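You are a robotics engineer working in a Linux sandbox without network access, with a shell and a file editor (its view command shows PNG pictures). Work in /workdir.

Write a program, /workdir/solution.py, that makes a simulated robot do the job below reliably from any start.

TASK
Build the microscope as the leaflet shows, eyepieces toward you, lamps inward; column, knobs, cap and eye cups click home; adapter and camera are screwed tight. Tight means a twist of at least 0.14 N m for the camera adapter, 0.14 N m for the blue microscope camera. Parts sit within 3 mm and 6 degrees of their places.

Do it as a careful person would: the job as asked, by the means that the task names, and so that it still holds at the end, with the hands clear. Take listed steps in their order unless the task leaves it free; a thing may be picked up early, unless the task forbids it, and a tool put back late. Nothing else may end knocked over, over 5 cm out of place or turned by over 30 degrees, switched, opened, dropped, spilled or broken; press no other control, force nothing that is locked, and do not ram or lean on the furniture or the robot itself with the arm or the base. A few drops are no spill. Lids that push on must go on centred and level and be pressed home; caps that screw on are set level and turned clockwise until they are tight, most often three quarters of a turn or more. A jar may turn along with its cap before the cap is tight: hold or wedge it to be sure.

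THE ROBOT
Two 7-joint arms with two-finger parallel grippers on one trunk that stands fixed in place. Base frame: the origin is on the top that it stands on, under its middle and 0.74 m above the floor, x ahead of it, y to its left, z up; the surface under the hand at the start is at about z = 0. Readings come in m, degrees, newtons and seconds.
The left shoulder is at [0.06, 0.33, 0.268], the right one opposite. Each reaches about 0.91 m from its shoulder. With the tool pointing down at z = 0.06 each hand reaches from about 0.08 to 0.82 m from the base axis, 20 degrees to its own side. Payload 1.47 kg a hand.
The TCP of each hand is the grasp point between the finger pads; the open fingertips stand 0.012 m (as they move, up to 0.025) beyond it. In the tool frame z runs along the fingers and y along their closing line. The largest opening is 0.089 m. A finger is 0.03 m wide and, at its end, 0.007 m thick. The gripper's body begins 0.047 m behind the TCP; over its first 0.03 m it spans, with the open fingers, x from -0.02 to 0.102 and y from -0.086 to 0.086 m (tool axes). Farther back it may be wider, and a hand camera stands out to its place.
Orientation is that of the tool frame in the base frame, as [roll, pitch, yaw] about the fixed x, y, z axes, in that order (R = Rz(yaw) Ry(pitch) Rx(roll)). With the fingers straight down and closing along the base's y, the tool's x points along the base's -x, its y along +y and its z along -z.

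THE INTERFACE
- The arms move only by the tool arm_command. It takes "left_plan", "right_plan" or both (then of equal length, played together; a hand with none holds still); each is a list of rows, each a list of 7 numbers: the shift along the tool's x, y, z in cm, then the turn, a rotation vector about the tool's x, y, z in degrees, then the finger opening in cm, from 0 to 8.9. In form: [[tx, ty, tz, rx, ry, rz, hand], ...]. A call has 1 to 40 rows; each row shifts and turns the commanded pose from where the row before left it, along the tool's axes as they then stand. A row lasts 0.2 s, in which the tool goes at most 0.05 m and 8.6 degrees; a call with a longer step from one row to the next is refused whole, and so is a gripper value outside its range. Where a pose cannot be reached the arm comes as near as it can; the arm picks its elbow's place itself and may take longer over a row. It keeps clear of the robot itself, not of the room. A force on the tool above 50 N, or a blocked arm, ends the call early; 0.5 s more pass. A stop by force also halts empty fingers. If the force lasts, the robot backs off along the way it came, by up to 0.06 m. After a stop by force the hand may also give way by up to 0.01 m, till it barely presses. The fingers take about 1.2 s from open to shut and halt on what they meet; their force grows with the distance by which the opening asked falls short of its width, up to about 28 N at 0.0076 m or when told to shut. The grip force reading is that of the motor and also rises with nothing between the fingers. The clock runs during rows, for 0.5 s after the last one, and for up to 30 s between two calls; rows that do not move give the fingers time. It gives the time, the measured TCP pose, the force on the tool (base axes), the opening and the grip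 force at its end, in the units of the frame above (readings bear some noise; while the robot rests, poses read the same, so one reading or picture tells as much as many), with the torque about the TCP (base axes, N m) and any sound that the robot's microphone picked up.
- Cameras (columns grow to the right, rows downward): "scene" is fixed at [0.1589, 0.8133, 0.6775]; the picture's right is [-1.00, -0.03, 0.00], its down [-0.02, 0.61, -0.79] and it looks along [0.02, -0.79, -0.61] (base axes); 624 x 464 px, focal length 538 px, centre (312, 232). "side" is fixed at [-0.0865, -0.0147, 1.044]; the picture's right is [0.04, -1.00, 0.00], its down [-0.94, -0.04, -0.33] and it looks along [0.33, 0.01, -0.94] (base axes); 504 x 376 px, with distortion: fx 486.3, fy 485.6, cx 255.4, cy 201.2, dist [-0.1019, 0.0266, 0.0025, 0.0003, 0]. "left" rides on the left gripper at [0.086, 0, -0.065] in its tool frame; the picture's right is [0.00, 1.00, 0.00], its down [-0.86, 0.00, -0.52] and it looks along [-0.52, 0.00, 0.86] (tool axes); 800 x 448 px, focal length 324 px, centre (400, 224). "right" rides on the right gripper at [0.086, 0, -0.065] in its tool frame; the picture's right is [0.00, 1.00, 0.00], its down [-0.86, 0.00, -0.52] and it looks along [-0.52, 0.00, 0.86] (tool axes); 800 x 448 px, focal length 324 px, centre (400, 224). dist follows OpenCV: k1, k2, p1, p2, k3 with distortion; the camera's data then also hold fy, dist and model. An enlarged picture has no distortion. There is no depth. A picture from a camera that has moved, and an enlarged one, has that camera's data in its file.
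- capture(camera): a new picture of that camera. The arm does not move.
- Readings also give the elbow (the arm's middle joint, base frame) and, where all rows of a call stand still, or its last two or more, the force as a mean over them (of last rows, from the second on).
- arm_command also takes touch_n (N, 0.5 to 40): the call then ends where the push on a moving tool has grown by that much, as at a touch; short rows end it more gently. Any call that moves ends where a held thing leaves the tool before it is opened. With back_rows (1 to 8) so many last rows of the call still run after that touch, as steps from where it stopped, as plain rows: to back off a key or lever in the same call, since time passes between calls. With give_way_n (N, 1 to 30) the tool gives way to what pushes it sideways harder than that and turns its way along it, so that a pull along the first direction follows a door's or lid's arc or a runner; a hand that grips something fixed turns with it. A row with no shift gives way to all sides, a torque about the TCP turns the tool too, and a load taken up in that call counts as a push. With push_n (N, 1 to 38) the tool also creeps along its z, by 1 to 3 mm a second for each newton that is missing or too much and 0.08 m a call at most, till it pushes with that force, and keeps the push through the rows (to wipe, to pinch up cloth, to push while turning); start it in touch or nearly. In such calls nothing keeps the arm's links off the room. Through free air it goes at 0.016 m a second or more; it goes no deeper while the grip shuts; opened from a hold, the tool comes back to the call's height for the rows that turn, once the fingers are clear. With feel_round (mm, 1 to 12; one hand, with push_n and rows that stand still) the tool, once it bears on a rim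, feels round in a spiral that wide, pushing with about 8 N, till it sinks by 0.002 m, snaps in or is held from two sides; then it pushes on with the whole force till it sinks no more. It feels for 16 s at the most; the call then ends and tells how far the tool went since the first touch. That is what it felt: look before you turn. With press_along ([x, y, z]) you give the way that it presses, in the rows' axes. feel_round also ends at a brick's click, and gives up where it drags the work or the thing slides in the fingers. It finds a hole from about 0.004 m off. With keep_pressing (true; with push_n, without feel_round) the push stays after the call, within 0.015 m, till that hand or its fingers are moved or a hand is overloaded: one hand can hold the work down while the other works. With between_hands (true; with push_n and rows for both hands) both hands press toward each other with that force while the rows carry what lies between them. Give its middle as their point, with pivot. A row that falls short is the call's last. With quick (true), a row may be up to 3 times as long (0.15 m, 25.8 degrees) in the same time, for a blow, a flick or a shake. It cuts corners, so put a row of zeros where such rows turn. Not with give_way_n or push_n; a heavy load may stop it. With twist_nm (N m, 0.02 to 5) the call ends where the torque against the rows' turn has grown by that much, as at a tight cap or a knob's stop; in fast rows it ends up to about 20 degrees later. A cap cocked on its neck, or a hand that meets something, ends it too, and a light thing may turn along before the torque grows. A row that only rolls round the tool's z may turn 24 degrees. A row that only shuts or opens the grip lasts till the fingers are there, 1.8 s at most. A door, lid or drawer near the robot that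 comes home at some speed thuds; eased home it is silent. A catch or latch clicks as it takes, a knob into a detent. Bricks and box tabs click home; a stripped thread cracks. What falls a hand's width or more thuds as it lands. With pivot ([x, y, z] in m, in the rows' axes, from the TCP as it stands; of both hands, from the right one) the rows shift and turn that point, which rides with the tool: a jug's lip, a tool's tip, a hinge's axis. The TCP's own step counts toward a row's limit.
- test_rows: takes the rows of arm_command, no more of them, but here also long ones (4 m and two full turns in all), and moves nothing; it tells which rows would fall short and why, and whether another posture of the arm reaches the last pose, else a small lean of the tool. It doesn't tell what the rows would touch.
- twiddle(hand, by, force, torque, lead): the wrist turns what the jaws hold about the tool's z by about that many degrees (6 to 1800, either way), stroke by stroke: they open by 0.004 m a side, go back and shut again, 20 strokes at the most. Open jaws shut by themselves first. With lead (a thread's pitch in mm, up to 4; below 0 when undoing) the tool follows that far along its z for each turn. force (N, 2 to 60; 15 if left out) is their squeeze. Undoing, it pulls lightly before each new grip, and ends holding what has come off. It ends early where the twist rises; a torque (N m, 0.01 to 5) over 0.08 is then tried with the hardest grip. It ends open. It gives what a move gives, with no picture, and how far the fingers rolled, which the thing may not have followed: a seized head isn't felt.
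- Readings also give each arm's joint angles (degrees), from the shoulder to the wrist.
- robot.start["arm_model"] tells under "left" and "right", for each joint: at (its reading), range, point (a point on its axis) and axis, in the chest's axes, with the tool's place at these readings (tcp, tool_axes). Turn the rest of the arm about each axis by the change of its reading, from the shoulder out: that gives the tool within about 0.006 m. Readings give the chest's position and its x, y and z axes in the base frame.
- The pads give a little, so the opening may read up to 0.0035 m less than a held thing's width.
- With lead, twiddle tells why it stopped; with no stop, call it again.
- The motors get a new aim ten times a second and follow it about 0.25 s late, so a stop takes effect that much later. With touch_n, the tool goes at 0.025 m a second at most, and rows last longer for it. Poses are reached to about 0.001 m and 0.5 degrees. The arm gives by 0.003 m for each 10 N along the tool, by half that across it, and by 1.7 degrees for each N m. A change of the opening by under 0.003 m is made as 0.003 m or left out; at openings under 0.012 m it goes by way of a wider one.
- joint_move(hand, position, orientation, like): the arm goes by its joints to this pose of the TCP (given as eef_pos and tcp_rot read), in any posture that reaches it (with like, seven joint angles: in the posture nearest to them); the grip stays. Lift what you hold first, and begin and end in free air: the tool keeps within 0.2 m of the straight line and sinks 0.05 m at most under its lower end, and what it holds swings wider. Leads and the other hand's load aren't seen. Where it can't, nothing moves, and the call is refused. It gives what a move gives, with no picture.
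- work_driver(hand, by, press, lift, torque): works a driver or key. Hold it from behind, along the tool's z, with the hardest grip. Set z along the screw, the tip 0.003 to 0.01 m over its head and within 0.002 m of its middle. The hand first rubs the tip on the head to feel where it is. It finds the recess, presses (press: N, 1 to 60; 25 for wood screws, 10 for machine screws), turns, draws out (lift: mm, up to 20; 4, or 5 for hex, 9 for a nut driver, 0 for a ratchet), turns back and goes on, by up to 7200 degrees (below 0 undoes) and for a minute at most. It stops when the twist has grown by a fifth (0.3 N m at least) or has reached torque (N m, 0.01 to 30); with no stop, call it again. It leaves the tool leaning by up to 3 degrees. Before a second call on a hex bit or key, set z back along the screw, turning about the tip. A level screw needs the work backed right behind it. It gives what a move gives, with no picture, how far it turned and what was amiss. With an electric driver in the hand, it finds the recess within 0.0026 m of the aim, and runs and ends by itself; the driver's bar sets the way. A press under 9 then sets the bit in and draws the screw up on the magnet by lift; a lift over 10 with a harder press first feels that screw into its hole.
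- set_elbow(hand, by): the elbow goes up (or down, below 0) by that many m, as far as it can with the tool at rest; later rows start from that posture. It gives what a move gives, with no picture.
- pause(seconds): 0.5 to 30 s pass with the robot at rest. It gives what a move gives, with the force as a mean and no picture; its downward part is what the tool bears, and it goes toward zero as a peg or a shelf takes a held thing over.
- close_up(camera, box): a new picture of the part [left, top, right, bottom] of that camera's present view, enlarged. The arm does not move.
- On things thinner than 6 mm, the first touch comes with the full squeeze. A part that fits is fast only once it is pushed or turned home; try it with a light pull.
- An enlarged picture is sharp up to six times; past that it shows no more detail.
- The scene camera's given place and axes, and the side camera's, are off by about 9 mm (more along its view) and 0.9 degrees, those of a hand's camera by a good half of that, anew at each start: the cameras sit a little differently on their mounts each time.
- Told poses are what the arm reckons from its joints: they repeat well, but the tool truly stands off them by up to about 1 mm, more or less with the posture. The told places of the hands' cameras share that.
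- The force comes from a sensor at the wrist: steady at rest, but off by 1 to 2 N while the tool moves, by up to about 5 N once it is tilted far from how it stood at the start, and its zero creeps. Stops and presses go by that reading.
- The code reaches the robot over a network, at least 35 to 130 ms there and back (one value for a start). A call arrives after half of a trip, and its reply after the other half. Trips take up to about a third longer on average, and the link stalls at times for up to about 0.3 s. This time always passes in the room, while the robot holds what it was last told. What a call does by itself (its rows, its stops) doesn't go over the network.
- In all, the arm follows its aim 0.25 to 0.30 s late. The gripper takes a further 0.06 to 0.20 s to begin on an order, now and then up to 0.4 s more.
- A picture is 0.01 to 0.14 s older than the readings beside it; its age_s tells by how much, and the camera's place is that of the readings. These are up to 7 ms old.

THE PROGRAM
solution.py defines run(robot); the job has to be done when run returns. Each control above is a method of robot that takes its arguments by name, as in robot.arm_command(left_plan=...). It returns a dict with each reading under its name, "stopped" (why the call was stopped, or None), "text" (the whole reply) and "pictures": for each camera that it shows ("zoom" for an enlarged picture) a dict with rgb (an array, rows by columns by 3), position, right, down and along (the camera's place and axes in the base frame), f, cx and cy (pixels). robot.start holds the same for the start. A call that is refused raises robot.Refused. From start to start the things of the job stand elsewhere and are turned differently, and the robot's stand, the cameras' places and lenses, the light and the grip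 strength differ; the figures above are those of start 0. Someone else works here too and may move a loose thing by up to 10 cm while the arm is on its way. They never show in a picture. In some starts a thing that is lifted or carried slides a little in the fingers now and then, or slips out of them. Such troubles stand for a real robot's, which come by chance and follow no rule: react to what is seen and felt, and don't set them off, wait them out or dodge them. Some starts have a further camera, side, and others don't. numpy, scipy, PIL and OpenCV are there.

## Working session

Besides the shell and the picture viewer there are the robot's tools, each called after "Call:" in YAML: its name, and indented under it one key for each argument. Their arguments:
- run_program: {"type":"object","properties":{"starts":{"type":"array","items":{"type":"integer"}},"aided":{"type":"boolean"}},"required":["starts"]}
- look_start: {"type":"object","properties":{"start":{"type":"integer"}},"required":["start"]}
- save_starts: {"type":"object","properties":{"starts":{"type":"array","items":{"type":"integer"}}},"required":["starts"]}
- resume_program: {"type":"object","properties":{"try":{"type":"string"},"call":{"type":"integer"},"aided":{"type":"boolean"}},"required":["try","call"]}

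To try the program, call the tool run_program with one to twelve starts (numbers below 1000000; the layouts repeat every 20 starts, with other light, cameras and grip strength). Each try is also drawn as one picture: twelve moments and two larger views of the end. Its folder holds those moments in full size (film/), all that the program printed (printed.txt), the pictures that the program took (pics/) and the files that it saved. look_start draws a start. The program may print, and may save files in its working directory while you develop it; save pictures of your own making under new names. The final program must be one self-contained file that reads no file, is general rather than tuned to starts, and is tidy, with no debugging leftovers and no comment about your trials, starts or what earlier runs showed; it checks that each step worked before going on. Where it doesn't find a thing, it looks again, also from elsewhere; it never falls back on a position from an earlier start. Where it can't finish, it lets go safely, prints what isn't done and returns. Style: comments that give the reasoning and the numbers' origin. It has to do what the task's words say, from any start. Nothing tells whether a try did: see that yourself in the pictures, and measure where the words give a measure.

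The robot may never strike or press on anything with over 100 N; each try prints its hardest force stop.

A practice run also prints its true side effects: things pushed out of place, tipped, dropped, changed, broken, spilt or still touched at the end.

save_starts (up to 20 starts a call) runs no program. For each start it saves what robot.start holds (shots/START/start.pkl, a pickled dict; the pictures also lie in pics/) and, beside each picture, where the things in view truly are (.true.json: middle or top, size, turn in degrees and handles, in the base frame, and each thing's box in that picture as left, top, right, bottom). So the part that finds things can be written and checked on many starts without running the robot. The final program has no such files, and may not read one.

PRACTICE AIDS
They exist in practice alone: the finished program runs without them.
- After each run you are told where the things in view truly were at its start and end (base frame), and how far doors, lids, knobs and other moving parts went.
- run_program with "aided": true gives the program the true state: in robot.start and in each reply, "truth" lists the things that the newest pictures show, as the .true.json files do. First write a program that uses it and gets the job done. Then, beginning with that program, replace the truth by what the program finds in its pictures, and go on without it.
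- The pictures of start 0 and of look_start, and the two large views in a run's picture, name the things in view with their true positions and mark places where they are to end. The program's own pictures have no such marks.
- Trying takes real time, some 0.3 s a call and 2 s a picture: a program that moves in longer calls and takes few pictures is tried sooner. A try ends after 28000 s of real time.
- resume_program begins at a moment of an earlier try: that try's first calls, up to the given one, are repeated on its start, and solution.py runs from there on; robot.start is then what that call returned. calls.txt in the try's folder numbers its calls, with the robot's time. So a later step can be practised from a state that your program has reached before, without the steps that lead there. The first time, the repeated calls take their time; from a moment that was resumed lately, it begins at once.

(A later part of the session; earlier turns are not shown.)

```bash
cd /workdir && cat src/p1_frames.py src/p2_shapes.py src/p3_kit.py
```

```text
import functools
import itertools
import re

import cv2
import numpy as np
from scipy.spatial.transform import Rotation

# ----------------------------------------------------------------------------------------
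# Frames. Lengths are in mm and angles in degrees throughout; a pose is a 4 x 4 matrix.
# ----------------------------------------------------------------------------------------


def shift(x=0.0, y=0.0, z=0.0):
    pose = np.eye(4)
    pose[:3, 3] = x, y, z
    return pose


def turn(x=0.0, y=0.0, z=0.0):
    """The turn by this rotation vector."""
    pose = np.eye(4)
    pose[:3, :3] = cv2.Rodrigues(np.radians([x, y, z]))[0]
    return pose


def twist(six):
    """A shift followed by a turn, from their six numbers."""
    pose = turn(*six[3:])
    pose[:3, 3] = six[:3]
    return pose


def untwist(pose):
    return np.r_[pose[:3, 3], Rotation.from_matrix(pose[:3, :3]).as_rotvec(degrees=True)]


def inv(pose):
    return np.linalg.inv(pose)


def apply(pose, points):
    return np.asarray(points, float) @ pose[:3, :3].T + pose[:3, 3]


def norm(vectors):
    return np.linalg.norm(vectors, axis=-1)


def heading(pose):
    return np.degrees(np.arctan2(pose[1, 0], pose[0, 0]))


def lean(pose):
    """How far the pose's z stands from the vertical."""
    return np.degrees(np.arccos(np.clip(pose[2, 2], -1, 1)))


def wrap(angle, period=360.0):
    return (angle + period / 2) % period - period / 2


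def facing_down(yaw=0.0):
    """The tool with its fingers straight down and its camera on the side that yaw points to."""
    return turn(z=yaw) @ turn(x=180)


class Failure(Exception):
    """A step didn't work. The message says what was seen or felt."""


# ----------------------------------------------------------------------------------------
# Shapes. One description of each thing serves to find it in pictures, to tell what it
# hides, and to keep the hand clear of it.
# ----------------------------------------------------------------------------------------

DARK, PALE, BLUE, GOLD, SHINY = range(5)   # a shiny thing has no colour of its own


def line(start, end, spacing):
    """Points along a line, short of its corners, each with the line's direction."""
    start, way = np.array(start, float), np.subtract(end, start)
    count = int(norm(way) / spacing) + 2
    share = 0.06 + 0.88 * (np.arange(count) + 0.5) / count
    return np.hstack([start + share[:, None] * way, np.tile(way / norm(way), (count, 1))])


def circle(radius, z, spacing):
    angle = np.linspace(0, 2 * np.pi, int(2 * np.pi * radius / spacing) + 6, endpoint=False)
    cos, sin, zero = np.cos(angle), np.sin(angle), np.zeros(len(angle))
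    return np.c_[radius * cos, radius * sin, zero + z, -sin, cos, zero]


class Shape:
    """A piece of a thing, placed at `at` in the thing's frame. Without a tone it's only an
    obstacle; with `edges` off it has edges too round or too buried to measure by."""
    solid, chamfer = True, 0.0

    def __init__(self, tone=None, at=np.eye(4), edges=True):
        self.tone, self.at, self.back = tone, at, inv(at)
        self.edges = edges and tone is not None


class Box(Shape):
    def __init__(self, x, y, z, *tone, corner=0.0, **options):
        """Each size is (from, to), or one number for a width about zero. Its upright edges may be rounded."""
        super().__init__(*tone, **options)
        self.corner = corner
        self.low, self.high = np.array([(-s / 2, s / 2) if np.isscalar(s) else s for s in (x, y, z)], float).T
        self.middle = (self.low + self.high) / 2

    def outline(self, eye, spacing):
        lines = []
        for axis in range(2 if self.corner else 3):
            cut = self.corner * np.eye(3)[axis]
            for sides in ((0, 0, 0), (0, 0, 1), (0, 1, 0), (0, 1, 1)):
                start = np.where(np.roll(sides, axis), self.high, self.low)
                end = np.where(np.arange(3) == axis, self.high, start)
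                lines.append(line(start + cut, end - cut, spacing))
        return np.vstack(lines)

    def skin(self, spacing):
        ticks = [np.linspace(a, b, int((b - a) / spacing) + 2) for a, b in zip(self.low, self.high)]
        grid = np.stack(np.meshgrid(*ticks), -1).reshape(-1, 3)
        return grid[((grid == self.low) | (grid == self.high)).any(1)]

    def crosses(self, eye, rays, inset):
        rays = np.where(np.abs(rays) < 1e-9, 1e-9, rays)
        a, b = (self.low + inset - eye) / rays, (self.high - inset - eye) / rays
        enter, leave = np.minimum(a, b).max(1), np.maximum(a, b).min(1)
        return (enter < leave) & (enter < 1) & (leave > 0)

    def distance(self, points):
        beyond = np.maximum(self.low - points, points - self.high)
        return norm(np.maximum(beyond, 0)) + np.minimum(beyond.max(1), 0)


class Round(Shape):
    def __init__(self, radius, z, *tone, bore=0.0, **options):
        """A cylinder about z, or a cone where radius is a pair. A bore is a hole in its top."""
        super().__init__(*tone, **options)
        self.radii, self.z = np.broadcast_to(np.array(radius, float), 2), np.array(z, float)
        self.bore, self.middle = bore, np.array([0, 0, np.mean(z)])

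    def radius(self, z):
        return self.radii[0] + (self.radii[1] - self.radii[0]) * (z - self.z[0]) / (self.z[1] - self.z[0])

    def outline(self, eye, spacing):
        lines = [circle(r, z, spacing) for r, z in zip(self.radii, self.z)]
        graze = self.radius(eye[2]) / max(norm(eye[:2]), 1e-9)
        if abs(graze) < 1:   # the two lines along which the view grazes the wall
            for angle in np.arctan2(eye[1], eye[0]) + np.array([1, -1]) * np.arccos(graze):
                ends = np.c_[self.radii * np.cos(angle), self.radii * np.sin(angle), self.z]
                lines.append(line(*ends, spacing))
        return np.vstack(lines)

    def skin(self, spacing):
        rings = [(self.radius(z), z) for z in np.linspace(*self.z, int(np.ptp(self.z) / spacing) + 2)]
        rings += [(r, z) for edge, z in zip(self.radii, self.z)
                  for r in np.arange(self.bore + spacing / 2, edge, spacing)]
        return np.vstack([circle(r, z, spacing)[:, :3] for r, z in rings])

    def crosses(self, eye, rays, inset):
        rays = np.where(np.abs(rays) < 1e-9, 1e-9, rays)
        a, b = (self.z[0] + inset - eye[2]) / rays[:, 2], (self.z[1] - inset - eye[2]) / rays[:, 2]
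        enter, leave = np.clip(np.minimum(a, b), 0, 1), np.clip(np.maximum(a, b), 0, 1)
        nearest = np.clip(-(rays[:, :2] @ eye[:2]) / (rays[:, :2] ** 2).sum(1), enter, leave)
        points = eye + np.stack([enter, nearest, leave])[..., None] * rays
        return (enter < leave) & (norm(points[..., :2]) < self.radius(points[..., 2]) - inset).any(0)

    def distance(self, points):
        z = points[:, 2]
        beyond = np.c_[norm(points[:, :2]) - self.radius(np.clip(z, *self.z)),
                       np.maximum(self.z[0] - z, z - self.z[1])]
        return norm(np.maximum(beyond, 0)) + np.minimum(beyond.max(1), 0)


class Rim(Shape):
    """An edge on a face, such as a hole's mouth: round (a radius) or square (two widths).
    Of a chamfered mouth it's the lower edge that stands out."""
    solid = False

    def __init__(self, size, z, chamfer=0.0, at=np.eye(4)):
        super().__init__(SHINY, at)
        self.size, self.z, self.chamfer = size, z, chamfer

    def outline(self, eye, spacing):
        if np.isscalar(self.size):
            return circle(self.size, self.z, spacing)
        corners = np.c_[np.array([(1, 1), (-1, 1), (-1, -1), (1, -1)]) * self.size / 2, np.full(4, self.z)]
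        return np.vstack([line(corners[i - 1], corners[i], spacing) for i in range(4)])


class Stroke(Shape):
    """A single straight edge."""
    solid = False

    def __init__(self, start, end):
        super().__init__(SHINY)
        self.ends = start, end

    def outline(self, eye, spacing):
        return line(*self.ends, spacing)


class Model:
    """Shapes that belong together. All points are given in the model's own frame."""

    def __init__(self, *shapes):
        self.shapes = shapes
        self.solids = [shape for shape in shapes if shape.solid]
        if self.solids:
            skin = self.skin(8)
            self.middle = (skin.min(0) + skin.max(0)) / 2
            self.radius = norm(skin - self.middle).max()

    def skin(self, spacing):
        """Points all over it, and one inside each of its shapes."""
        return np.vstack([apply(shape.at, [*shape.skin(spacing), shape.middle]) for shape in self.solids])

    def hides(self, eye, points, inset=0.25):
        """Which points it hides. The inset keeps its own edges in view; below zero it widens."""
        hidden = np.zeros(len(points), bool)
        for shape in self.solids:
            hidden |= shape.crosses(apply(shape.back, eye), (points - eye) @ shape.at[:3, :3], inset)
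        return hidden

    def outline(self, eye, spacing):
        """The edges seen from eye: points, and their directions."""
        edges = []
        for shape in self.shapes:
            if shape.edges:
                points, ways = np.hsplit(shape.outline(apply(shape.back, eye), spacing), 2)
                edges.append([apply(shape.at, points), apply(shape.at, points - (0, 0, shape.chamfer)),
                              ways @ shape.at[:3, :3].T])
        on_face, points, ways = map(np.vstack, zip(*edges))
        seen = ~self.hides(eye, on_face)
        return points[seen], ways[seen]

    def distance(self, points):
        return np.min([shape.distance(apply(shape.back, points)) for shape in self.solids], axis=0)


def clearance(points, bodies, least=20.0):
    """The least distance from these points to any of these (model, pose) pairs, up to `least`."""
    for model, pose in bodies:
        local = apply(inv(pose), points)
        near = local[norm(local - model.middle) < model.radius + least]
        if len(near):
            least = min(least, model.distance(near).min())
    return least


# ----------------------------------------------------------------------------------------
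# The gripper, in the tool frame. Sizes are from the robot's data and from close-ups.
# ----------------------------------------------------------------------------------------

WIDE_OPEN = 88.9
PAD = 15.5   # half a finger's width
# The hand's camera as it is told: right along the tool's y, looking 31 degrees off its z.
MOUNT = shift(86.2, 0, -65) @ turn(y=-31.16) @ turn(z=90)


def tool_behind(picture):
    """The tool's pose, from where a hand camera's picture is told to have been taken."""
    camera = shift(*(1000 * np.array(picture["position"])))
    camera[:3, :3] = Rotation.from_matrix(np.c_[picture["right"], picture["down"], picture["along"]]).as_matrix()
    return camera @ inv(MOUNT)


def fingertip(opening):
    """How far the tips stand beyond the TCP. Each finger swings on a link 55 mm long, which
    stands 35.5 mm outward and 42 mm forward when the hand is wide open."""
    return 10.4 + np.sqrt(55 ** 2 - (35.465 - (WIDE_OPEN - opening) / 2) ** 2) - 42.04


def fingers(opening):
    tip, pad = fingertip(opening), opening / 2
    return Model(*[Box(2 * PAD, (pad, pad + thick), (tip - back, tip - front), at=turn(z=side))
                   for side in (0, 180) for thick, front, back in ((7, 0, 17), (14, 17, 50))])


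def palm(opening):
    """All of the hand that lies behind its fingers."""
    links = [Box(36, (max(opening / 2 - 5, 0), opening / 2 + 41), (-95, fingertip(opening) - 50), at=turn(z=side))
             for side in (0, 180)]
    return Model(*links,
                 Box(40, 110, (-77, -47)), Box(76, 110, (-200, -77)), Box((-56, -20), 44, (-125, -79)),
                 Box((66, 104), 44, (-95, -54)), Box((38, 80), 16, (-130, -80)))   # camera and its rod


# ----------------------------------------------------------------------------------------
# The kit. Sizes were measured from close-ups; how the parts go together is the leaflet's.
# A part's frame has its origin under its axis, z up and x as the built microscope's,
# whose x runs from the stage to the column.
# ----------------------------------------------------------------------------------------

TRAY = 4.0   # the trays' thickness


class Grasp:
    """A way to take a part: the tool's pose in the part's frame, and the width between the pads."""

    def __init__(self, yaw, width, tips, pad_x, tilt):
        # A leaning finger is raised till its lower corner is where its tip would be.
        tips += PAD * abs(np.sin(np.radians(tilt)))
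        self.tool = shift(z=tips) @ facing_down(yaw) @ shift(pad_x) @ turn(y=tilt) @ shift(z=-fingertip(width))
        self.width, self.lean = width, abs(tilt)


def grasps(yaws, width, tips, pad_x=0, leans=(0,)):
    """The fingertips go down to the height `tips`, and stand pad_x toward the camera's side."""
    return [Grasp(yaw, width, tips, pad_x, tilt) for yaw in yaws for tilt in leans]


class Kind:
    def __init__(self, name, shapes, grasps=(), repeat=360, stand=0.0, holder=(), sunk=0, way=(0, 0, 1),
                 squeezed=0, gentle=8, slack=1.8, clicks_at=(), presses=()):
        self.name, self.model, self.grasps = name, Model(*shapes), grasps
        self.repeat = repeat                    # it is the same again after this turn; 0 if round
        self.stand = TRAY + stand               # its origin's height as it's laid out
        self.holder = Model(*holder) if holder else None
        self.sunk = sunk                        # how deep it stands in its holder
        self.way = np.array(way, float)         # the way out of its seat
        self.squeezed = squeezed                # what the fingers are told to shut to
        self.gentle = gentle                    # the push, in N, with which it's slid into its seat
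        self.slack = slack                      # it may be let go, or clicked, so far short of home
        self.clicks_at = clicks_at              # the pushes that are tried to click it
        self.presses = presses                  # how the fingertips can stand on it for that

    def turns(self):
        return range(0, 360, self.repeat or 30)


ANY_WAY = range(0, 360, 30)
LEANS = (0, 16, -16, 24, -24)

BASE = Kind("base", [
    Box((-90, 140), 170, (-24, 0), PALE, edges=False),
    Round(34, (0, 4), edges=False), Rim(34, 4), Rim(34, 0), Rim(29.3, 0), Rim(29.3, 2.8),
    Box(36.6, 46.6, (0, 26), DARK, at=shift(113)),
    *[Box(24.5, 18.5, (0, 18), DARK, at=shift(-6, y)) for y in (68, -68)],
    *[Round(7, (0, 10), SHINY, at=shift(38, y)) for y in (34, -34)]], stand=20)

PLATE = Kind("stage plate", [Round(29, (0, 9.3), DARK)],
             grasps(ANY_WAY, 58, 5) + grasps(ANY_WAY, 58, 4.5, 11, (12, 22)) + grasps(ANY_WAY, 58, 4.5, -11, (-12, -22)),
             repeat=0, slack=2.8)

CLIP = Kind("stage clip", [
    Round(3, (0, 9), SHINY), Round(6.5, (9, 24.8), SHINY), Box((-30, -5), 7, (9.6, 10.6), SHINY)],
    grasps(ANY_WAY, 13, 12.5, leans=LEANS), stand=2, holder=[Round(8, (-2, 9))], sunk=9)

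COLUMN = Kind("column", [Box(20, 30, (0, 176.4), SHINY), Rim((17.3, 27), 178)], grasps((0, 180), 30, 138),
              repeat=180, holder=[Box(34, 44, (0, 26))], sunk=26, slack=3.5, clicks_at=(22, 27), presses=grasps(ANY_WAY, 0, 178))

SPACER = Kind("height spacer", [Box(34, 44, (0, 42), DARK), Rim((20.3, 30.3), 42, 1.2)],
              grasps((0, 180), 44, 20, 19, (-26, -30)) + grasps((90, 270), 34, 18, 23, (-26.5, -29, -32)), repeat=180)

ARM = Kind("focus arm", [
    Box(38, 54, (0, 44), PALE), Rim((20.3, 30.3), 44, 1.2), Box((-41, -19), 54, (0, 44), PALE, edges=False),
    Box((-83, -41), 30, (22, 42), PALE, edges=False),
    Round(32, (22, 42), PALE, bore=24, at=shift(-113)), Rim(24.1, 42, 1.5, shift(-113)),
    *[Rim(3.4, 0, at=shift(-30, y, 22) @ turn(x=90)) for y in (27, -27)]],
    grasps([180], 54, 22, 35))

CAP = Kind("column cap", [Box(27.7, 37.6, (0, 13.7), DARK, corner=1.5)],
           grasps((0, 180), 38, 2.5) + grasps((90, 270), 28, 2.5), repeat=180,
           slack=4.5, clicks_at=(24, 32), presses=grasps(ANY_WAY, 0, 13.7))

# A knob's origin is the middle of its inner face, and its pin points along -x.
KNOB = Kind("focus knob", [Round(16.7, (0, 17.8), DARK, at=turn(y=90)), Round(2.9, (-10, 0), SHINY, at=turn(y=90))],
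            grasps([0], 34, -6, PAD + 1.5), stand=17, holder=[Box((-3, 21), 34, (-17, -11))], sunk=10, way=(1, 0, 0),
            gentle=5, slack=3)

# A lamp shines along -x.
LAMP_HEAD = shift(1.8, 0, 77.2) @ turn(y=55)
LAMP = Kind("spot lamp", [
    Box(12, 18, (0, 35.2), DARK), Round(3.8, (35.2, 68), DARK),
    Round(10, (-26, -6), DARK, at=LAMP_HEAD), Round((10, 6), (-6, 0), DARK, at=LAMP_HEAD)],
    grasps([0], 20, 52, -6), holder=[Box(20.5, 26.6, (0, 20))], sunk=20)

OBJECTIVE = Kind("objective lens", [Round(23.6, (0, 40), DARK), Round(29, (40, 52), DARK), Rim(20.2, 52, 1.5)],
                 grasps(ANY_WAY, 58, 42.5), repeat=0)

TUBES = {side: shift(-50.1, y, 91.7) @ turn(y=-35) for side, y in (("left", 31), ("right", -31))}   # their mouths
PORT = shift(21.8, 0, 84.2)
HEAD = Kind("microscope head", [
    Round(20, (0, 22), DARK), Box((-25.8, 40), 55.6, (23.8, 73), PALE, corner=9),
    Round(12.7, (-11.2, 0), DARK, at=PORT), Round(9, (0, 5), SHINY, at=PORT),
    *[shape for at in TUBES.values() for shape in (Round(15.4, (-22, 0), DARK, at=at), Rim(11.8, 0, 1.5, at),
                                          Round(17, (-48, -22), PALE, at=at))]],
    grasps([0], 56, 40, 17), stand=2, holder=[Round(30, (-2, 22))], sunk=22)

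ADAPTER = Kind("camera adapter", [Round(15, (0, 25.8), SHINY), Round(9, (25.8, 31.1), GOLD)],
               grasps(ANY_WAY, 30, 6), repeat=0)

CAMERA = Kind("microscope camera", [Round(15.7, (0, 8.5), SHINY), Box(41.6, 41.6, (8.5, 41.7), BLUE, corner=6)],
              grasps((0, 90, 180, 270), 42, 16), repeat=90)

EYEPIECE = Kind("eyepiece", [
    Round(11.6, (0, 21), SHINY), Round(15, (21, 41.8), DARK), Round(12, (41.8, 48), DARK, bore=9),
    Rim(11, 49), Rim(9, 49)],
    grasps(ANY_WAY, 30, 24), repeat=0, stand=1, holder=[Round(17, (-1, 21))], sunk=22, gentle=4)

CUP = Kind("eye cup", [
    Round(16, (0, 9), DARK, bore=12.5), Round(18, (9, 18), DARK, bore=16), Rim(16.4, 18), Rim(12.6, 14.5)],
    grasps(ANY_WAY, 36, 3, leans=LEANS), repeat=0,
    squeezed=33, gentle=3, slack=3, clicks_at=(13, 20), presses=grasps(ANY_WAY, 27, 18))

# In the order of the search: what is large or plain to tell comes first, and masks its place.
KIT = [BASE, ARM, HEAD, OBJECTIVE, PLATE, COLUMN, CAMERA, SPACER, CAP, ADAPTER,
       LAMP, LAMP, EYEPIECE, EYEPIECE, CUP, CUP, KNOB, KNOB, CLIP, CLIP]
```

```bash
cd /workdir && cat src/p5_vision.py src/p6_search.py
```

```text
# ----------------------------------------------------------------------------------------
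# Pictures. A thing is measured by laying its model's edges on those in the picture.
# ----------------------------------------------------------------------------------------


class View:
    """What a hand's camera has before it, with the tool at some pose."""

    def __init__(self, hand, tool):
        self.hand, self.width, self.tool = hand, hand.width, tool
        self.in_front = [(fingers(self.width), tool)]
        if hand.part:
            self.in_front.append((hand.part.kind.model, tool @ hand.hold))
        self.focal, self.centre, self.size = hand.focal, hand.half, 2 * hand.half

    @property
    def camera(self):
        return self.tool @ self.hand.mount

    def pixels(self, points):
        """Where points given in the camera's frame appear."""
        return points[..., :2] / np.maximum(points[..., 2:], 1) * self.focal + self.centre

    def outline(self, model, pose, others=(), spacing=1.5):
        """The edge points of the model that should show, with their directions. The pose
        is in the camera's frame; others are (model, pose) pairs that may hide them."""
        points, ways = model.outline(inv(pose)[:3, 3], spacing)
        pixels = self.pixels(apply(pose, points))
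        seen = ((pixels > 4) & (pixels < self.size - 5)).all(-1)
        in_front = [body for body in self.in_front if model.solids and body[0] is not model]
        for other, place in [*others, *in_front]:
            back = inv(place) @ self.camera
            seen[seen] = ~other.hides(back[:3, 3], apply(back @ pose, points[seen]), -0.7)
        return points[seen], ways[seen]


class Shot(View):
    """A picture from a hand's camera, and how the hand stood when it was taken."""

    def __init__(self, picture, hand):
        super().__init__(hand, tool_behind(picture))
        self.focal = picture["f"]
        self.centre = np.array([picture["cx"], picture["cy"]]) - 0.5
        # In logarithms an edge is as strong in shadow as in light; the 20 quiets the grain in black.
        self.image = cv2.GaussianBlur(np.log(picture["rgb"].astype(np.float32) + 20), (0, 0), 0.8)
        self.size = np.array(self.image.shape[1::-1])

    def tones(self):
        """For each tone, the pixels that have it. The table, which fills much of any wide
        picture, tells what white is in this light; the trays are blue and have no tone."""
        light = self.image.mean(2)
        low, high = np.percentile(light, (75, 95))
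        red, green, blue = cv2.split(self.image - self.image[(light >= low) & (light <= high)].mean(0))
        neutral = np.abs(blue - red) < 0.3
        return {DARK: neutral & (green < -0.7), PALE: neutral & (green > -0.8), SHINY: neutral,
                BLUE: blue - green > 0.36, GOLD: red - blue > 0.3}

    def clear(self):
        """The pixels that neither the fingers nor what they hold cover."""
        mask = np.ones(self.size[::-1], np.uint8)
        for model, pose in self.in_front:
            for shape in model.solids:
                pixels = self.pixels(apply(inv(self.camera) @ pose @ shape.at, shape.skin(8)))
                cv2.fillConvexPoly(mask, cv2.convexHull(np.round(pixels).astype(np.int32)), 0)
        return mask

    def normals(self, pose, points, ways):
        along = self.pixels(apply(pose, points + 0.1 * ways)) - self.pixels(apply(pose, points))
        return along[:, ::-1] * (-1, 1) / (norm(along)[:, None] + 1e-12)

    def edges_near(self, pixels, normals, reach):
        """Looks across each expected edge, up to reach pixels each way. Gives how far off the
        likeliest edge lies, and its strength, which is zero where there is none."""
        reach = max(2, int(reach))
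        offsets = np.arange(-reach - 2, reach + 3)
        profile = 0
        for slide in (-3, -1.5, 0, 1.5, 3):   # a mean along the edge, against the grain
            spots = (pixels + slide * normals[:, ::-1] * (1, -1))[:, None] + offsets[:, None] * normals[:, None]
            profile += cv2.remap(self.image, spots.astype(np.float32), None, cv2.INTER_LINEAR,
                                 borderMode=cv2.BORDER_REPLICATE) / 5
        slope = norm(profile[:, 2:] - profile[:, :-2])
        before, here, after, offsets = slope[:, :-2], slope[:, 1:-1], slope[:, 2:], offsets[2:-2]
        peaks = (here >= before) & (here >= after) & (here > 0.07)   # grain stays under 0.07
        merit = peaks * np.minimum(here, 0.5) * np.exp(-(offsets / reach) ** 2)
        best = np.arange(len(pixels)), merit.argmax(1)
        fine = 0.5 * (before - after)[best] / np.minimum((before - 2 * here + after)[best], -1e-6)
        return offsets[best[1]] + np.clip(fine, -0.5, 0.5), peaks[best] * np.minimum(here[best] / 0.4, 1)


def fit(views, spread, reaches):
    """Finds the numbers that lay models' edges on those of pictures.

    Each view is (shot, model, place, others); place(numbers) is the model's pose in the
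    camera's frame. The numbers are expected within spread of zero, and the edges within each
    of the reaches (mm) in turn. Gives the numbers and the share of the edges that were met."""
    spread = np.array(spread, float)
    numbers, met = np.zeros(len(spread)), []
    for reach in reaches:
        matches, met = [], []
        for shot, model, place, others in views:
            pose = place(numbers)
            points, ways = shot.outline(model, pose, others)
            if len(points) > 5:
                seen = apply(pose, points)
                scale = shot.focal / np.median(seen[:, 2])   # pixels to a mm
                pixels, normals = shot.pixels(seen), shot.normals(pose, points, ways)
                offsets, strength = shot.edges_near(pixels, normals, reach * scale)
                matches.append((shot, place, points, pixels + offsets[:, None] * normals, normals / scale, strength))
                met.append((strength > 0) & (np.abs(offsets) < max(0.4 * scale, 1)))
        if not matches:
            return numbers, 0.0

        def misses(trial):
            return np.concatenate([((shot.pixels(apply(place(trial), points)) - found) * normals).sum(1)
                                   for shot, place, points, found, normals, _ in matches])

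        # Points on one edge err alike, so a view counts as some 20 readings, each good to 0.15 mm.
        trust = np.concatenate([match[-1] * min(1, 20 / (match[-1].sum() + 1)) for match in matches]) / 0.15 ** 2
        miss = misses(numbers)
        rates = np.array([misses(numbers + 0.01 * unit) - miss for unit in np.eye(len(spread))]).T / 0.01
        step = np.zeros(len(spread))
        for _ in range(12):
            weighted = rates.T * trust / (1 + ((miss + rates @ step) / (reach / 4)) ** 2)
            step = -np.linalg.solve(weighted @ rates + np.diag(spread ** -2), weighted @ miss + numbers / spread ** 2)
        numbers = numbers + step
    return numbers, np.concatenate(met).mean()


def refine(model, pose, shots, frame, spread, others=(), reaches=(3, 2, 1, 0.5, 0.5)):
    """A thing's pose by these shots, and the share of its edges that were met. The spread is
    six numbers: how far it may be shifted along the frame's axes, and turned about them."""
    def moved(numbers):
        return frame @ twist(numbers) @ inv(frame) @ pose

    views = [(shot, model, lambda numbers, back=inv(shot.camera): back @ moved(numbers), others) for shot in shots]
    numbers, met = fit(views, spread, reaches)
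    return moved(numbers), met


def finger_edges(opening):
    """Each finger's outline as the camera sees it: its back, its tip, and its pad's end and far side."""
    tip, pad = fingertip(opening), opening / 2
    strokes = [((15.55, pad + 7.05, tip - 3), (15.55, pad + 7.05, tip - 16)),
               ((14.95, pad + 2, tip - 0.6), (14.95, pad + 6, tip - 0.6)),
               ((-12, pad, tip), (12, pad, tip)),
               ((-15.25, pad, tip - 5), (-15.25, pad, tip - 32))]
    return Model(*[Stroke(*np.multiply(ends, (1, side, 1))) for ends in strokes for side in (1, -1)])


def finger_views(shots, mount):
    return [(shot, finger_edges(shot.width), lambda numbers: inv(mount @ twist(numbers[:6])), ()) for shot in shots]


def rough_mount(shots):
    """Where the camera truly sits in the tool frame, by the fingers in these shots. It may be
    a centimetre off its told place, so the fit starts from many guesses."""
    guesses = [MOUNT @ shift(*offset) for offset in itertools.product((-5, 0, 5), (-5, 0, 5), (-8, 0, 8))]
    fits = [(guess, *fit(finger_views(shots, guess), (5, 5, 8, 0.2, 0.2, 0.2), (5, 3, 2, 1, 1))) for guess in guesses]
    guess, numbers, _ = max(fits, key=lambda found: found[2])
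    return guess @ twist(numbers)


def fine_mount(finger_shots, base_shots, base):
    """The same more closely: the fingers tell the camera's place, and the base, seen from all
    round, tells which way it looks. Gives the share of the edges that were met as well."""
    mount = rough_mount(finger_shots)
    base_views = [(shot, BASE.model, lambda numbers, tool=shot.tool:
                   inv(tool @ mount @ twist(numbers[:6])) @ base @ twist(numbers[6:]), ()) for shot in base_shots]
    numbers, met = fit(finger_views(finger_shots, mount) + base_views,
                       (2, 2, 2, 1, 1, 1, 5, 5, 2, 0.2, 0.2, 2), (4, 3, 2, 1, 0.5, 0.5))
    return mount @ twist(numbers[:6]), met


class Overview:
    """Several wide shots laid over each other as level slices through the room. An edge stands
    out only in the slice at its true height, which tells tall things from flat ones and from print."""
    CELL, BORDER = 1.5, 115   # the border, in cells, is as wide as the largest thing reaches

    def __init__(self, shots):
        self.shots, self.slices = shots, {}
        eyes = np.array([shot.camera[:2, 3] for shot in shots])
        self.low = eyes.min(0) - 200   # what lies farther from under the camera is seen too slanted
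        self.size = tuple(int(side / self.CELL) for side in np.ptp(eyes, axis=0) + 400)
        self.clear = [shot.clear() for shot in shots]

    def slice(self, z, tone=None):
        """How much of a tone there is at height z, or else the edges there. Each is a vector at
        twice its angle, so that either side may be the darker one, and of length 1 if it's clear."""
        if (z, tone) not in self.slices:
            total, count = 0, 0.3
            grid = shift(*self.low, z) @ np.diag([self.CELL, self.CELL, 1, 1])
            for shot, clear in zip(self.shots, self.clear):
                lens = np.c_[shot.focal * np.eye(3, 2), np.r_[shot.centre, 1]]
                warp = lens @ (inv(shot.camera) @ grid)[:3, [0, 1, 3]]
                image, seen = (cv2.warpPerspective(layer.astype(np.float32), warp, self.size,
                                                   flags=cv2.INTER_LINEAR | cv2.WARP_INVERSE_MAP)
                               for layer in (shot.image if tone is None else shot.tones[tone], clear))
                seen = cv2.erode(seen, np.ones((5, 5)))
                if tone is None:
                    dx, dy = (cv2.Sobel(image, -1, *order, scale=1 / 8) for order in ((1, 0), (0, 1)))
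                    image = np.array([(dy * dy - dx * dx).sum(2), -2 * (dx * dy).sum(2)])
                    image /= (dx * dx + dy * dy).sum(2) + 0.05 ** 2
                total, count = total + image * seen, count + seen
            self.slices[z, tone] = np.pad((total / count).reshape(-1, *self.size[::-1]), [(0, 0)] + [(self.BORDER,) * 2] * 2)
        return self.slices[z, tone]

    def guesses(self, model, rest, repeat):
        """Yields poses for a thing that rests like this on the level, the likeliest first,
        each with the share of its top that has the right tone."""
        above = apply(inv(rest), (0, 0, 1e4))
        edges, ways = model.outline(above, 2.0)
        edges, ways = apply(rest, edges), ways @ rest[:3, :3].T
        edges = [(point, way) for point, way in zip(edges, ways) if abs(way[2]) < 0.9]
        edges, faces = edges[::len(edges) // 120 + 1], []
        for shape in model.solids:
            points = apply(shape.at, shape.skin(3))
            points = points[~model.hides(above, points + 1.5 * above / norm(above), -1)]
            if shape.tone is not None:   # small shapes get more than their share: they tell the way round
                faces += [(point, shape.tone) for point in apply(rest, points[::int(len(points) ** 0.5) + 1])]
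        reach = max(norm(point[:2]) for point, _ in edges)
        count = int(np.ceil(repeat / min(np.degrees(5 / reach), 15))) or 1   # its rim moves 5 mm at most
        best, turns, toned = np.zeros((3, *self.size[::-1]), np.float32)
        for yaw in np.arange(count) * repeat / count:
            spin, (shape, colour) = turn(z=yaw), np.zeros((2, *best.shape), np.float32)

            def add(total, point, tone, weights):
                x, y = np.round(apply(spin, point)[:2] / self.CELL).astype(int) + self.BORDER
                # Slices lie 8 mm apart: then shots from 130 mm apart agree within a cell.
                for layer, weight in zip(self.slice(8 * round(point[2] / 8), tone), weights):
                    cv2.scaleAdd(layer[y:y + self.size[1], x:x + self.size[0]], weight, total, total)

            for point, way in edges:
                angle = 2 * (np.arctan2(way[1], way[0]) + np.radians(yaw))
                add(shape, point, None, np.array([np.cos(angle), np.sin(angle)]) / len(edges))
            for point, tone in faces:
                add(colour, point, tone, [1 / len(faces)])
            better = shape * colour > best
            best[better], turns[better], toned[better] = (shape * colour)[better], yaw, colour[better]
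        peaks = np.argwhere((best == cv2.dilate(best, np.ones((9, 9)))) & (best > 0.05))
        for row, column in peaks[np.argsort(-best[tuple(peaks.T)])]:
            place = self.low + self.CELL * np.array([column, row])
            yield shift(*place) @ turn(z=turns[row, column]) @ rest, toned[row, column]

    def find(self, kind, rests, others, count=1):
        """The poses of up to so many things of this kind that rest in one of these ways, apart
        from the others. True matches score 0.5 or more, and chance ones stay under 0.4."""
        skin, matches, found = kind.model.skin(5), [], []
        for rest in rests:
            guesses = self.guesses(kind.model, rest, kind.repeat if lean(rest) < 1 else 360)
            free = (guess for guess in guesses if clearance(apply(guess[0], skin), others) > -4)
            for pose, toned in itertools.islice(free, 6 + 2 * count):
                middle = shift(*apply(pose, kind.model.middle))
                hiding = others + [(kind.holder, pose)] if kind.holder and lean(rest) < 1 else others
                pose, met = refine(kind.model, pose, self.shots, middle, (3, 3, 1.5, 0.01, 0.01, 5), hiding, (4, 2, 1.5))
                pose[2, 3] = rest[2, 3]   # its height is known better than it's seen from so far
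                matches.append((met, toned, pose))
        self.last = matches
        for met, toned, pose in sorted(matches, key=lambda match: -match[0] * match[1]):
            apart = clearance(apply(pose, skin), [(kind.model, other) for other in found]) > -2
            if apart and met * min(toned / 0.6, 1) > 0.42:
                found.append(pose)
        return found[:count]
```

```bash
cd /workdir && cat src/p7_bench.py; cat dev/w.py
```

```text
# ----------------------------------------------------------------------------------------
# The bench: what stands where, as far as it has been seen, and moves that keep clear of it.
# ----------------------------------------------------------------------------------------

TABLE = (Model(Box(1400, 2000, (-50, 0))), np.eye(4))
POST = (Model(Box((-120, 80), 110, (0, 120)), Round(25, (0, 700), at=MAST)), np.eye(4))
ARM_FOOT = Model(Round(75, (0, 330)))
UNSEEN = (Model(Box((150, 440), 1400, (0, 190))), np.eye(4))   # no part stands higher than the column
LEAFLET = Model(Box((0, 100), 1400, (0, 300), at=turn(y=30)))  # it leans back, 200 mm behind the stage

# High and to the side, where an idle hand leaves the whole bench to the other one.
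PARKED = {"left": shift(300, 620, 350) @ facing_down(50), "right": shift(430, -360, 400) @ facing_down(0)}
# Shots straight down from over these spots cover what both hands can reach, each place twice.
SWEEP = np.array([(340, 400), (270, 310), (340, 220), (270, 120), (330, 0), (270, -90), (340, -180), (270, -270)])


def spots_round(pose):
    return np.clip(pose[:2, 3] + np.array([(40, -70), (-40, 0), (40, 70)]), (230, -300), (400, 450))


SURE = 0.4   # a thing is there if this share of its edges is met; chance meets about a quarter


class Thing:
    def __init__(self, kind):
        self.kind = kind
        self.pose = None      # None while it's lost or in a hand
        self.last = None      # where it was lost
        self.source = None    # where it was taken from
        self.seat = None      # the seat that it has been left in, well or badly
        self.parent = None    # what it has been built on
        self.turned = 0       # how it is to be turned in its seat
        self.misses = 0       # how often it has missed that since it was taken

    def lose(self, last):
        self.pose, self.seat, self.last = None, None, last


class Bench:
    def __init__(self, robot):
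        self.link = Link(robot)
        self.hands = [Hand(self.link, name) for name in PARKED]
        self.things = [Thing(kind) for kind in KIT]
        self.base = self.things[0]
        self.fixtures = [UNSEEN, POST] + [(ARM_FOOT, shift(*hand.chain.shoulder[:2])) for hand in self.hands]
        for hand in self.hands:
            other = self.other(hand)
            hand.chain.neighbour = other.chain.bones(other.chain.posture([PARKED[other.name]])[1][0])

    def other(self, hand):
        return self.hands[hand is self.hands[0]]

    def bodies(self, but=None):
        return self.fixtures + [(thing.kind.model, thing.pose) for thing in self.things
                                if thing.pose is not None and thing is not but]

    def place(self, thing, pose):
        """Notes where a thing is now. What is built on it has gone along."""
        for child in self.things:
            if child.parent is thing:
                self.place(child, pose @ inv(thing.pose) @ child.pose)
        thing.pose = pose

    # --- Moving about ---

    def bulk(self, hand):
        """Points all over the hand and what it holds, in the tool frame."""
        load = [apply(hand.hold, hand.part.kind.model.skin(10))] if hand.part else []
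        return np.vstack([fingers(hand.width).skin(12), palm(hand.width).skin(20), *load])

    def routes(self, hand, goal, joints, margin):
        """Yields free ways to a pose, the shortest first: (how far to rise, swings, how far to sink).
        A swing goes by the joints, so it's followed here in steps of 4 degrees."""
        chain, other, bulk, start = hand.chain, self.other(hand), self.bulk(hand), hand.pose
        bodies = self.bodies() + [TABLE, (palm(other.width), other.pose), (fingers(other.width), other.pose)]
        bones = other.chain.bones(other.joints)
        apart = min(140 + margin, *[norm(chain.bones(end)[:, None] - bones).min() - 10 for end in (hand.joints, joints)])
        beyond = max(3, chain.overreach(hand.joints) + 1)

        def free(first, last):
            ends = [chain.forward(angles)[0][:3, 3] for angles in (first, last)]
            for share in np.linspace(0, 1, int(np.abs(last - first).max() / 4) + 3):
                angles = first + share * (last - first)
                pose = chain.forward(angles)[0]
                # The robot refuses a swing that strays 200 mm from the straight line or sinks 50 mm.
                if (norm(pose[:3, 3] - ends[0] - share * (ends[1] - ends[0])) > 160
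                        or pose[2, 3] < min(ends[0][2], ends[1][2]) - 35
                        or norm(chain.bones(angles)[:, None] - bones).min() < apart or chain.overreach(angles) > beyond
                        or clearance(apply(pose, bulk), bodies, margin) < margin):
                    return False
            return True

        def stops_over(pose, seed):
            stops = {rise: chain.solve(shift(z=rise) @ pose, seed) for rise in range(0, 360, 40)}
            return {rise: angles for rise, angles in stops.items() if angles is not None and free(angles, angles)}

        def effort(route):
            rise, bow, sink = route
            return rise + sink + 40 * (rise > 0) + 40 * (sink > 0) + (80 + sum(bow) if bow else 0)

        firsts, lasts = stops_over(start, hand.joints), stops_over(goal, joints)
        bows = (None, (0, 0), (0, 80), (100, 40), (0, 160))   # a stop halfway, so far ahead and up
        for rise, bow, sink in sorted(itertools.product(firsts, bows, lasts), key=effort):
            swings = [(shift(z=sink) @ goal, lasts[sink])]
            if bow:
                halfway = (firsts[rise] + lasts[sink]) / 2
                pose = chain.forward(halfway)[0]
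                pose[:3, 3] = (start[:3, 3] + goal[:3, 3]) / 2 + (bow[0], 0, 0)
                pose[2, 3] = max(start[2, 3] + rise, goal[2, 3] + sink) + bow[1]
                swings.insert(0, (pose, chain.solve(pose, halfway)))
            stops = [firsts[rise]] + [angles for _, angles in swings]
            if stops[1] is not None and all(map(free, stops, stops[1:])):
                yield rise, swings, sink

    def travel(self, hand, goal, *onward):
        """Takes the hand to a pose, in a posture from which it can go on through the onward ones."""
        hand.withdraw()
        posture = hand.chain.posture([goal, *onward])
        if posture is None:
            raise Failure(f"the {hand.name} hand can't reach there")
        # The robot may refuse a route that looks free here. Then a longer one is tried, or a narrower.
        for margin, passed in ((22, 0), (22, 2), (22, 5), (8, 0), (8, 3)):
            for rise, swings, sink in itertools.islice(self.routes(hand, goal, posture[1][0], margin), passed, passed + 1):
                if rise:
                    hand.reach(shift(z=rise) @ hand.pose)
                if all(hand.swing(*swing) for swing in swings):
                    if sink:
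                        hand.reach(goal)
                    return
        raise Failure(f"no free way for the {hand.name} hand")

    def park(self, hand):
        if norm(hand.pose[:3, 3] - PARKED[hand.name][:3, 3]) > 10:
            self.travel(hand, PARKED[hand.name])

    # --- Finding things ---

    def sweep(self, spots):
        """Wide shots straight down over these spots, from as low as the hand can pass there."""
        shots = []
        for x, y in spots:
            holding = [hand for hand in self.hands if hand.part]
            hand = holding[0] if holding else self.hands[int(y < 60)]
            self.park(self.other(hand))
            for height, yaw in itertools.product((380, 440, 500), (90, 45, 0, -45)):
                pose = shift(x, y, height) @ facing_down(yaw * hand.chain.side - 90) @ inv(MOUNT)
                posture = hand.chain.posture([pose])
                if posture and posture[0] < 5 and clearance(apply(pose, self.bulk(hand)), self.bodies(), 30) >= 30:
                    self.travel(hand, pose)
                    shots.append(hand.look())
                    break
        return shots

    def calibrate(self, hand):
        """Measures where the hand's camera sits, from three sides of the stage."""
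        self.park(self.other(hand))
        of_base, of_fingers = [], []
        for turned, opening in ((-110, 20), (0, 50), (110, WIDE_OPEN)):
            hand.grip(opening)
            self.travel(hand, shift(*apply(self.base.pose, (30, 0, 225))) @ facing_down(turned - 50 * hand.chain.side))
            of_base.append(hand.look(apply(self.base.pose, BASE.model.skin(20) * 0.7)))
            of_fingers.append(hand.look(apply(hand.pose, finger_edges(opening).outline(np.zeros(3), 5)[0] * 1.2)))
        hand.mount, met = fine_mount(of_fingers, of_base, self.base.pose)
        if met < 0.6:
            raise Failure(f"the {hand.name} hand's camera couldn't be checked against its fingers")

    def survey(self):
        """Finds the base, checks both cameras on it, and then finds the whole kit."""
        for offset in (0, 40):
            shots = self.sweep(SWEEP + offset)
            for hand in self.hands:
                hand.mount = rough_mount([shot for shot in shots if shot.hand is hand])
            found = Overview(shots).find(BASE, [shift(z=BASE.stand)], [])
            if found:
                break
        else:
            raise Failure("the microscope's base isn't to be seen")
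        self.base.pose = found[0]
        self.fixtures.append((LEAFLET, shift(self.base.pose[0, 3] + 200)))
        for hand in self.hands[::-1]:
            self.calibrate(hand)
        self.fixtures = [body for body in self.fixtures if body is not UNSEEN]
        self.measure(self.base, shots, self.base.pose, (3, 3, 1, 0.01, 0.01, 2))
        self.spot(self.things, shots)
        lost = [thing for thing in self.things if thing.pose is None]
        if lost:
            self.search(lost, [SWEEP + 40, SWEEP - 40])
        self.fixtures += [(thing.kind.holder, thing.pose) for thing in self.things if thing.kind.holder]

    def spot(self, things, shots):
        """Looks in these shots for those of the things that are lost."""
        view = Overview(shots)
        for kind, alike in itertools.groupby([thing for thing in things if thing.pose is None], lambda thing: thing.kind):
            alike = list(alike)
            others = [body for body in self.bodies() if body[0] is not kind.holder]
            for thing, pose in zip(alike, view.find(kind, [shift(z=kind.stand)], others, len(alike))):
                thing.pose = pose

    def search(self, things, rounds):
        """Looks from one set of spots after the other, till all of these lost things are found."""
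        for spots in rounds:
            shots = self.sweep(spots)
            if shots:
                self.spot(things, shots)
            lost = [thing.kind.name for thing in things if thing.pose is None]
            if not lost:
                return
        raise Failure(f"not to be seen: {', '.join(lost)}")

    def find_again(self, thing):
        """Searches for a thing that isn't where it was: nearby first, and then everywhere."""
        self.search([thing], [spots_round(thing.last), SWEEP, SWEEP + 40])

    def in_view(self, thing, view):
        """The points on a thing's edges, 1.5 mm apart, that show in a view."""
        return apply(thing.pose, view.outline(thing.kind.model, inv(view.camera) @ thing.pose, self.bodies(thing))[0])

    def measure(self, thing, shots, frame, spread):
        """Measures a thing anew, near where it was. Gives False if it should show there and doesn't."""
        if sum(len(self.in_view(thing, shot)) for shot in shots) < 25:
            return True
        # One fit draws it in from some 3 mm or 5 degrees off. Clips and head turn freely in their seats.
        guesses = [np.eye(4), *[shift(*offset) for offset in ((5, 0), (-5, 0), (0, 5), (0, -5))]]
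        if thing.kind in (CLIP, HEAD):
            guesses += [thing.pose @ turn(z=angle) @ inv(thing.pose) for angle in (10, -10, 20, -20, 30, -30)]
        best, to_beat = None, SURE
        for guess in guesses:
            pose, met = refine(thing.kind.model, guess @ thing.pose, shots, guess @ frame, spread, self.bodies(thing))
            if met > to_beat:
                best, to_beat = pose, met + 0.05
            if to_beat > 0.9:
                break
        if best is not None:
            self.place(thing, best)
        return best is not None

    def viewpoint(self, hand, thing, pose, spot):
        """This pose, or one beside it if the fingers or their load hide the thing's edges round this spot."""
        options, bulk = [], self.bulk(hand)
        for offset in ((0, 0, 0), (0, 60, 0), (0, -60, 0), (-50, 0, 0)):
            tool = shift(*(pose[:3, :3] @ offset)[:2]) @ pose
            posture = hand.chain.posture([tool, pose])
            if not any(offset) or posture and posture[0] < 8 and clearance(apply(tool, bulk), self.bodies()) > 15:
                options.append((np.sum(norm(self.in_view(thing, View(hand, tool)) - spot) < 60), tool))
        most = max(count for count, _ in options)
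        return next(tool for count, tool in options if count >= 0.6 * most)


# ---- dev wrapper ----
import pickle, time, base64, traceback
np.set_printoptions(suppress=True,linewidth=250,precision=1)
class D: quiet=False; n=0; step='survey'; job=None; meta={}; f=None
def log(*a):
    if D.f is None: D.f=open('log.txt','w')
    print(D.n,*a,file=D.f,flush=True)
KINDS={k.name:k for k in KIT}
_call=Link.call
def call(self,c,**a):
    try: r=_call(self,c,**a)
    except Failure as e: D.n+=1; log('REFUSED',str(e)[:200]); raise
    D.n+=1
    if c in('capture','close_up'): return r
    ex=[x.replace('hand out of reach, approached as far as the arm can','OOR')[:130] for x in r['text'].split('\n') if x and not x.startswith(('clock','left_','right_','chest','left joints allow','right joints allow','head pan'))]
    ex=['TOUCH' if 'force on the tool changed' in x else x for x in ex]
    ex=[x for x in ex if not x.startswith('hardest press')]
    if c=='joint_move' and (r['stopped'] or np.abs(wrap(np.array(r[a['hand']+'_joint angles'])-a['like'])).max()>4): ex.append('LIKE %s'%np.round(a['like']))
    for h in D.job.hands if ex or not D.quiet else ():
        if a.get('hand')==h.name or h.name+'_plan' in a:
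            o={k:v for k,v in a.items() if not k.endswith('_plan') and k not in('hand','position','orientation','like','press_along')}
            log('  ',h.name[0],'swing' if c=='joint_move' else len(a.get(h.name+'_plan',[])),o or '','t%.0f'%r['clock'],'p',h.pose[:3,3],'y%.0f'%heading(h.pose),'F',h.force,'M',r[h.name+'_moment'],'w%.1f'%h.width,'q' if c=='joint_move' or 'push_n' in a else '',h.joints.round().astype(int) if c=='joint_move' or 'push_n' in a else '',ex or '')
    return r
Link.call=call
_look=Hand.look
def look(self,points=None):
    s=_look(self,points); s.n=D.n; J=D.job
    D.meta[D.n]=dict(step=D.step,hand=self.name,width=self.width,mount=self.mount,held=self.part and (self.part.kind.name,self.hold),things=[(t.kind.name,t.pose) for t in J.things if t.pose is not None],fits=[])
    return s
Hand.look=look
_measure=Bench.measure; _refine=refine
def refine(*a,**k):
    r=_refine(*a,**k); D.mets.append(r[1]); return r
D.mets=[]
def measure(self,thing,shots,frame,spread,*a,**k):
    p=thing.pose; D.mets=[]; ok=_measure(self,thing,shots,frame,spread,*a,**k)
    log('SEE',thing.kind.name,[s.n for s in shots],ok,'met',np.round(D.mets,2).tolist(),'moved',untwist(inv(frame)@thing.pose@inv(p)@frame),'at',untwist(thing.pose))
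    for s in shots: D.meta.get(s.n,{'fits':[]})['fits'].append((thing.kind.name,thing.pose))
    return ok
Bench.measure=measure
_ch=Job.check_hold
def check_hold(self,hand,shot):
    p=hand.hold; D.mets=[]; r=_ch(self,hand,shot); log('HOLD',shot.n,np.round(D.mets,2).tolist(),'moved',untwist(hand.hold@inv(p))); D.meta[shot.n]['fits'].append((hand.part.kind.name,shot.tool@hand.hold)); return r
Job.check_hold=check_hold
_si=Job.slide_in
def slide_in(self,hand,home,*a):
    log('   in  off',(inv(home)@hand.pose@hand.hold)[:3,3])
    try: return _si(self,hand,home,*a)
    finally: log('   out off',(inv(home)@hand.pose@hand.hold)[:3,3])
Job.slide_in=slide_in
_cr=Hand.creep
def creep(self,goal,way,*a):
    e0=self.pose[:3,3]-goal[:3,3]; D.quiet=True; _cr(self,goal,way,*a); D.quiet=False; e=self.pose[:3,3]-goal[:3,3]; log('CREEP',e0-e0@way*way,'->',e-e@way*way,'%.1f'%(e@way),'p',self.pose[:3,3],'F',self.force)
Hand.creep=creep
_mf=Job.misfit
def misfit(self,seat,shots):
    r=_mf(self,seat,shots); log('FIT',r,untwist(inv(self.home(seat))@self.built[seat.name].pose),'head %.1f %.1f'%self.astray() if 'head' in self.built else ''); return r
Job.misfit=misfit
_print=print
def print(*a,**k):
    if 'file' not in k: log('PRINT',*a)
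    _print(*a,**k)
_choose=Job.choose
def choose(self,*a):
    t=time.process_time(); r=_choose(self,*a); log('CHOSE',r[1].name,'lean',r[2].lean,'w',r[2].width,'yaw %.0f'%heading(r[0].pose@r[2].tool),'turn',r[3],'%.1fs'%(time.process_time()-t)); return r
Job.choose=choose
_find=Overview.find
def find(self,kind,*a,**k):
    r=_find(self,kind,*a,**k); log('FIND',kind.name,[untwist(p) for p in r],[(round(float(m[0]),2),round(float(m[1]),2)) for m in sorted(self.last,key=lambda m:-m[0]*m[1])[:3]]); return r
Overview.find=find
_mm=fine_mount
def fine_mount(*a):
    r=_mm(*a); log('MOUNT',untwist(inv(MOUNT)@r[0]).round(2).tolist(),round(r[1],2)); return r
def save(J,tag):
    ix=lambda t:None if t is None else [x is t for x in J.things].index(True)
    hs={id(k.holder):k.name for k in KIT if k.holder}
    S=dict(n=D.n,static=D.static,things=[(t.pose,ix(t.parent)) for t in J.things],holders=[(hs[id(m)],p) for m,p in J.fixtures if id(m) in hs],
           hands=[(h.mount,h.opening,h.offsets[-9:],ix(h.part),h.hold) for h in J.hands],built={k:ix(v) for k,v in J.built.items()},busy=J.hands.index(J.busy),sounds=J.link.sounds,clock=J.link.readings['clock'])
    pickle.dump(S,open(f'state_{tag}.pkl','wb')); pickle.dump(D.meta,open('meta.pkl','wb'))
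def restore(robot,S):
    for k,v in S['static'].items():
        if k=='pictures' or k not in robot.start: robot.start[k]=v
    D.static=S['static']; J=D.job=Job(robot); D.n=S['n']; T=lambda i:None if i is None else J.things[i]
    for t,(p,i) in zip(J.things,S['things']): t.pose,t.parent=p,T(i)
    J.fixtures=[b for b in J.fixtures if b is not UNSEEN]+[(LEAFLET,shift(460))]+[(KINDS[n].holder,p) for n,p in S['holders']]
    for h,(m,o,off,i,hold) in zip(J.hands,S['hands']): h.mount,h.opening,h.offsets,h.part,h.hold=m,o,off,T(i),hold
    for k,i in S['built'].items(): J.things[i].seat=SEATS.get(k)
    J.built={k:T(i) for k,i in S['built'].items()}; J.busy=J.hands[S['busy']]; J.link.sounds=S['sounds']
    log('resumed at clock',S['clock'],robot.start['clock']); return J
def begin(robot):
    if RESUME: return restore(robot,pickle.loads(base64.b64decode(RESUME)))
    D.static={k:v for k,v in robot.start.items() if k not in('pictures','text','truth')}; D.static['pictures']={h:{k:robot.start['pictures'][h][k] for k in('f','cx','cy')} for h in('left','right')}
    J=D.job=Job(robot); J.survey(); return J
def run(robot):
    t0=time.time()
    try:
        J=begin(robot)
        if ORBIT: save(J,0); return orbit(J)
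        for i,seat in enumerate(STEPS[:UNTIL]):
            if seat.name in J.built: continue
            D.step=seat.name; save(J,i); log('=====',i,seat.name,'real %.0f'%(time.time()-t0)); J.do(seat)
        save(J,'end'); J.clear_hands(); print('done',J.link.sounds,J.doubts)
    except Exception as e:
        log(traceback.format_exc()); print('FAILED',D.step,repr(e)[:200])
    finally:
        pickle.dump(D.meta,open('meta.pkl','wb'))
def orbit(J):
    for h,c,kinds in((J.hands[0],(300,310),(ARM,COLUMN,SPACER,CAP,CLIP,PLATE)),(J.hands[1],(300,-170),(HEAD,OBJECTIVE,CAMERA,ADAPTER,LAMP,EYEPIECE,CUP,KNOB))):
        J.park(J.other(h))
        for yaw in(90,30,-30,-90,-150,150):
            eye=np.r_[c+np.array([np.cos(np.radians(yaw)),np.sin(np.radians(yaw))])*(150,190),250]
            for dz in(0,40,80):
                T=shift(*eye)@shift(z=dz)@facing_down(yaw)@shift(-86,0,65); p=h.chain.posture([T])
                if p and p[0]<8 and clearance(apply(T,J.bulk(h)),J.bodies(),25)>=25: break
            else: continue
            try: J.travel(h,T)
            except Failure as e: log(e); continue
            for k in kinds:
                for t in [t for t in J.things if t.kind is k][:2 if k is KNOB else 1]:
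                    D.step=k.name; P=apply(t.pose,k.model.skin(10)); q=apply(inv(h.pose@h.mount),P.mean(0))
                    if (np.abs(q[:2]/q[2]*h.focal)<h.half).all(): s=h.look(P); D.meta[s.n]['fits'].append((k.name,t.pose))
```

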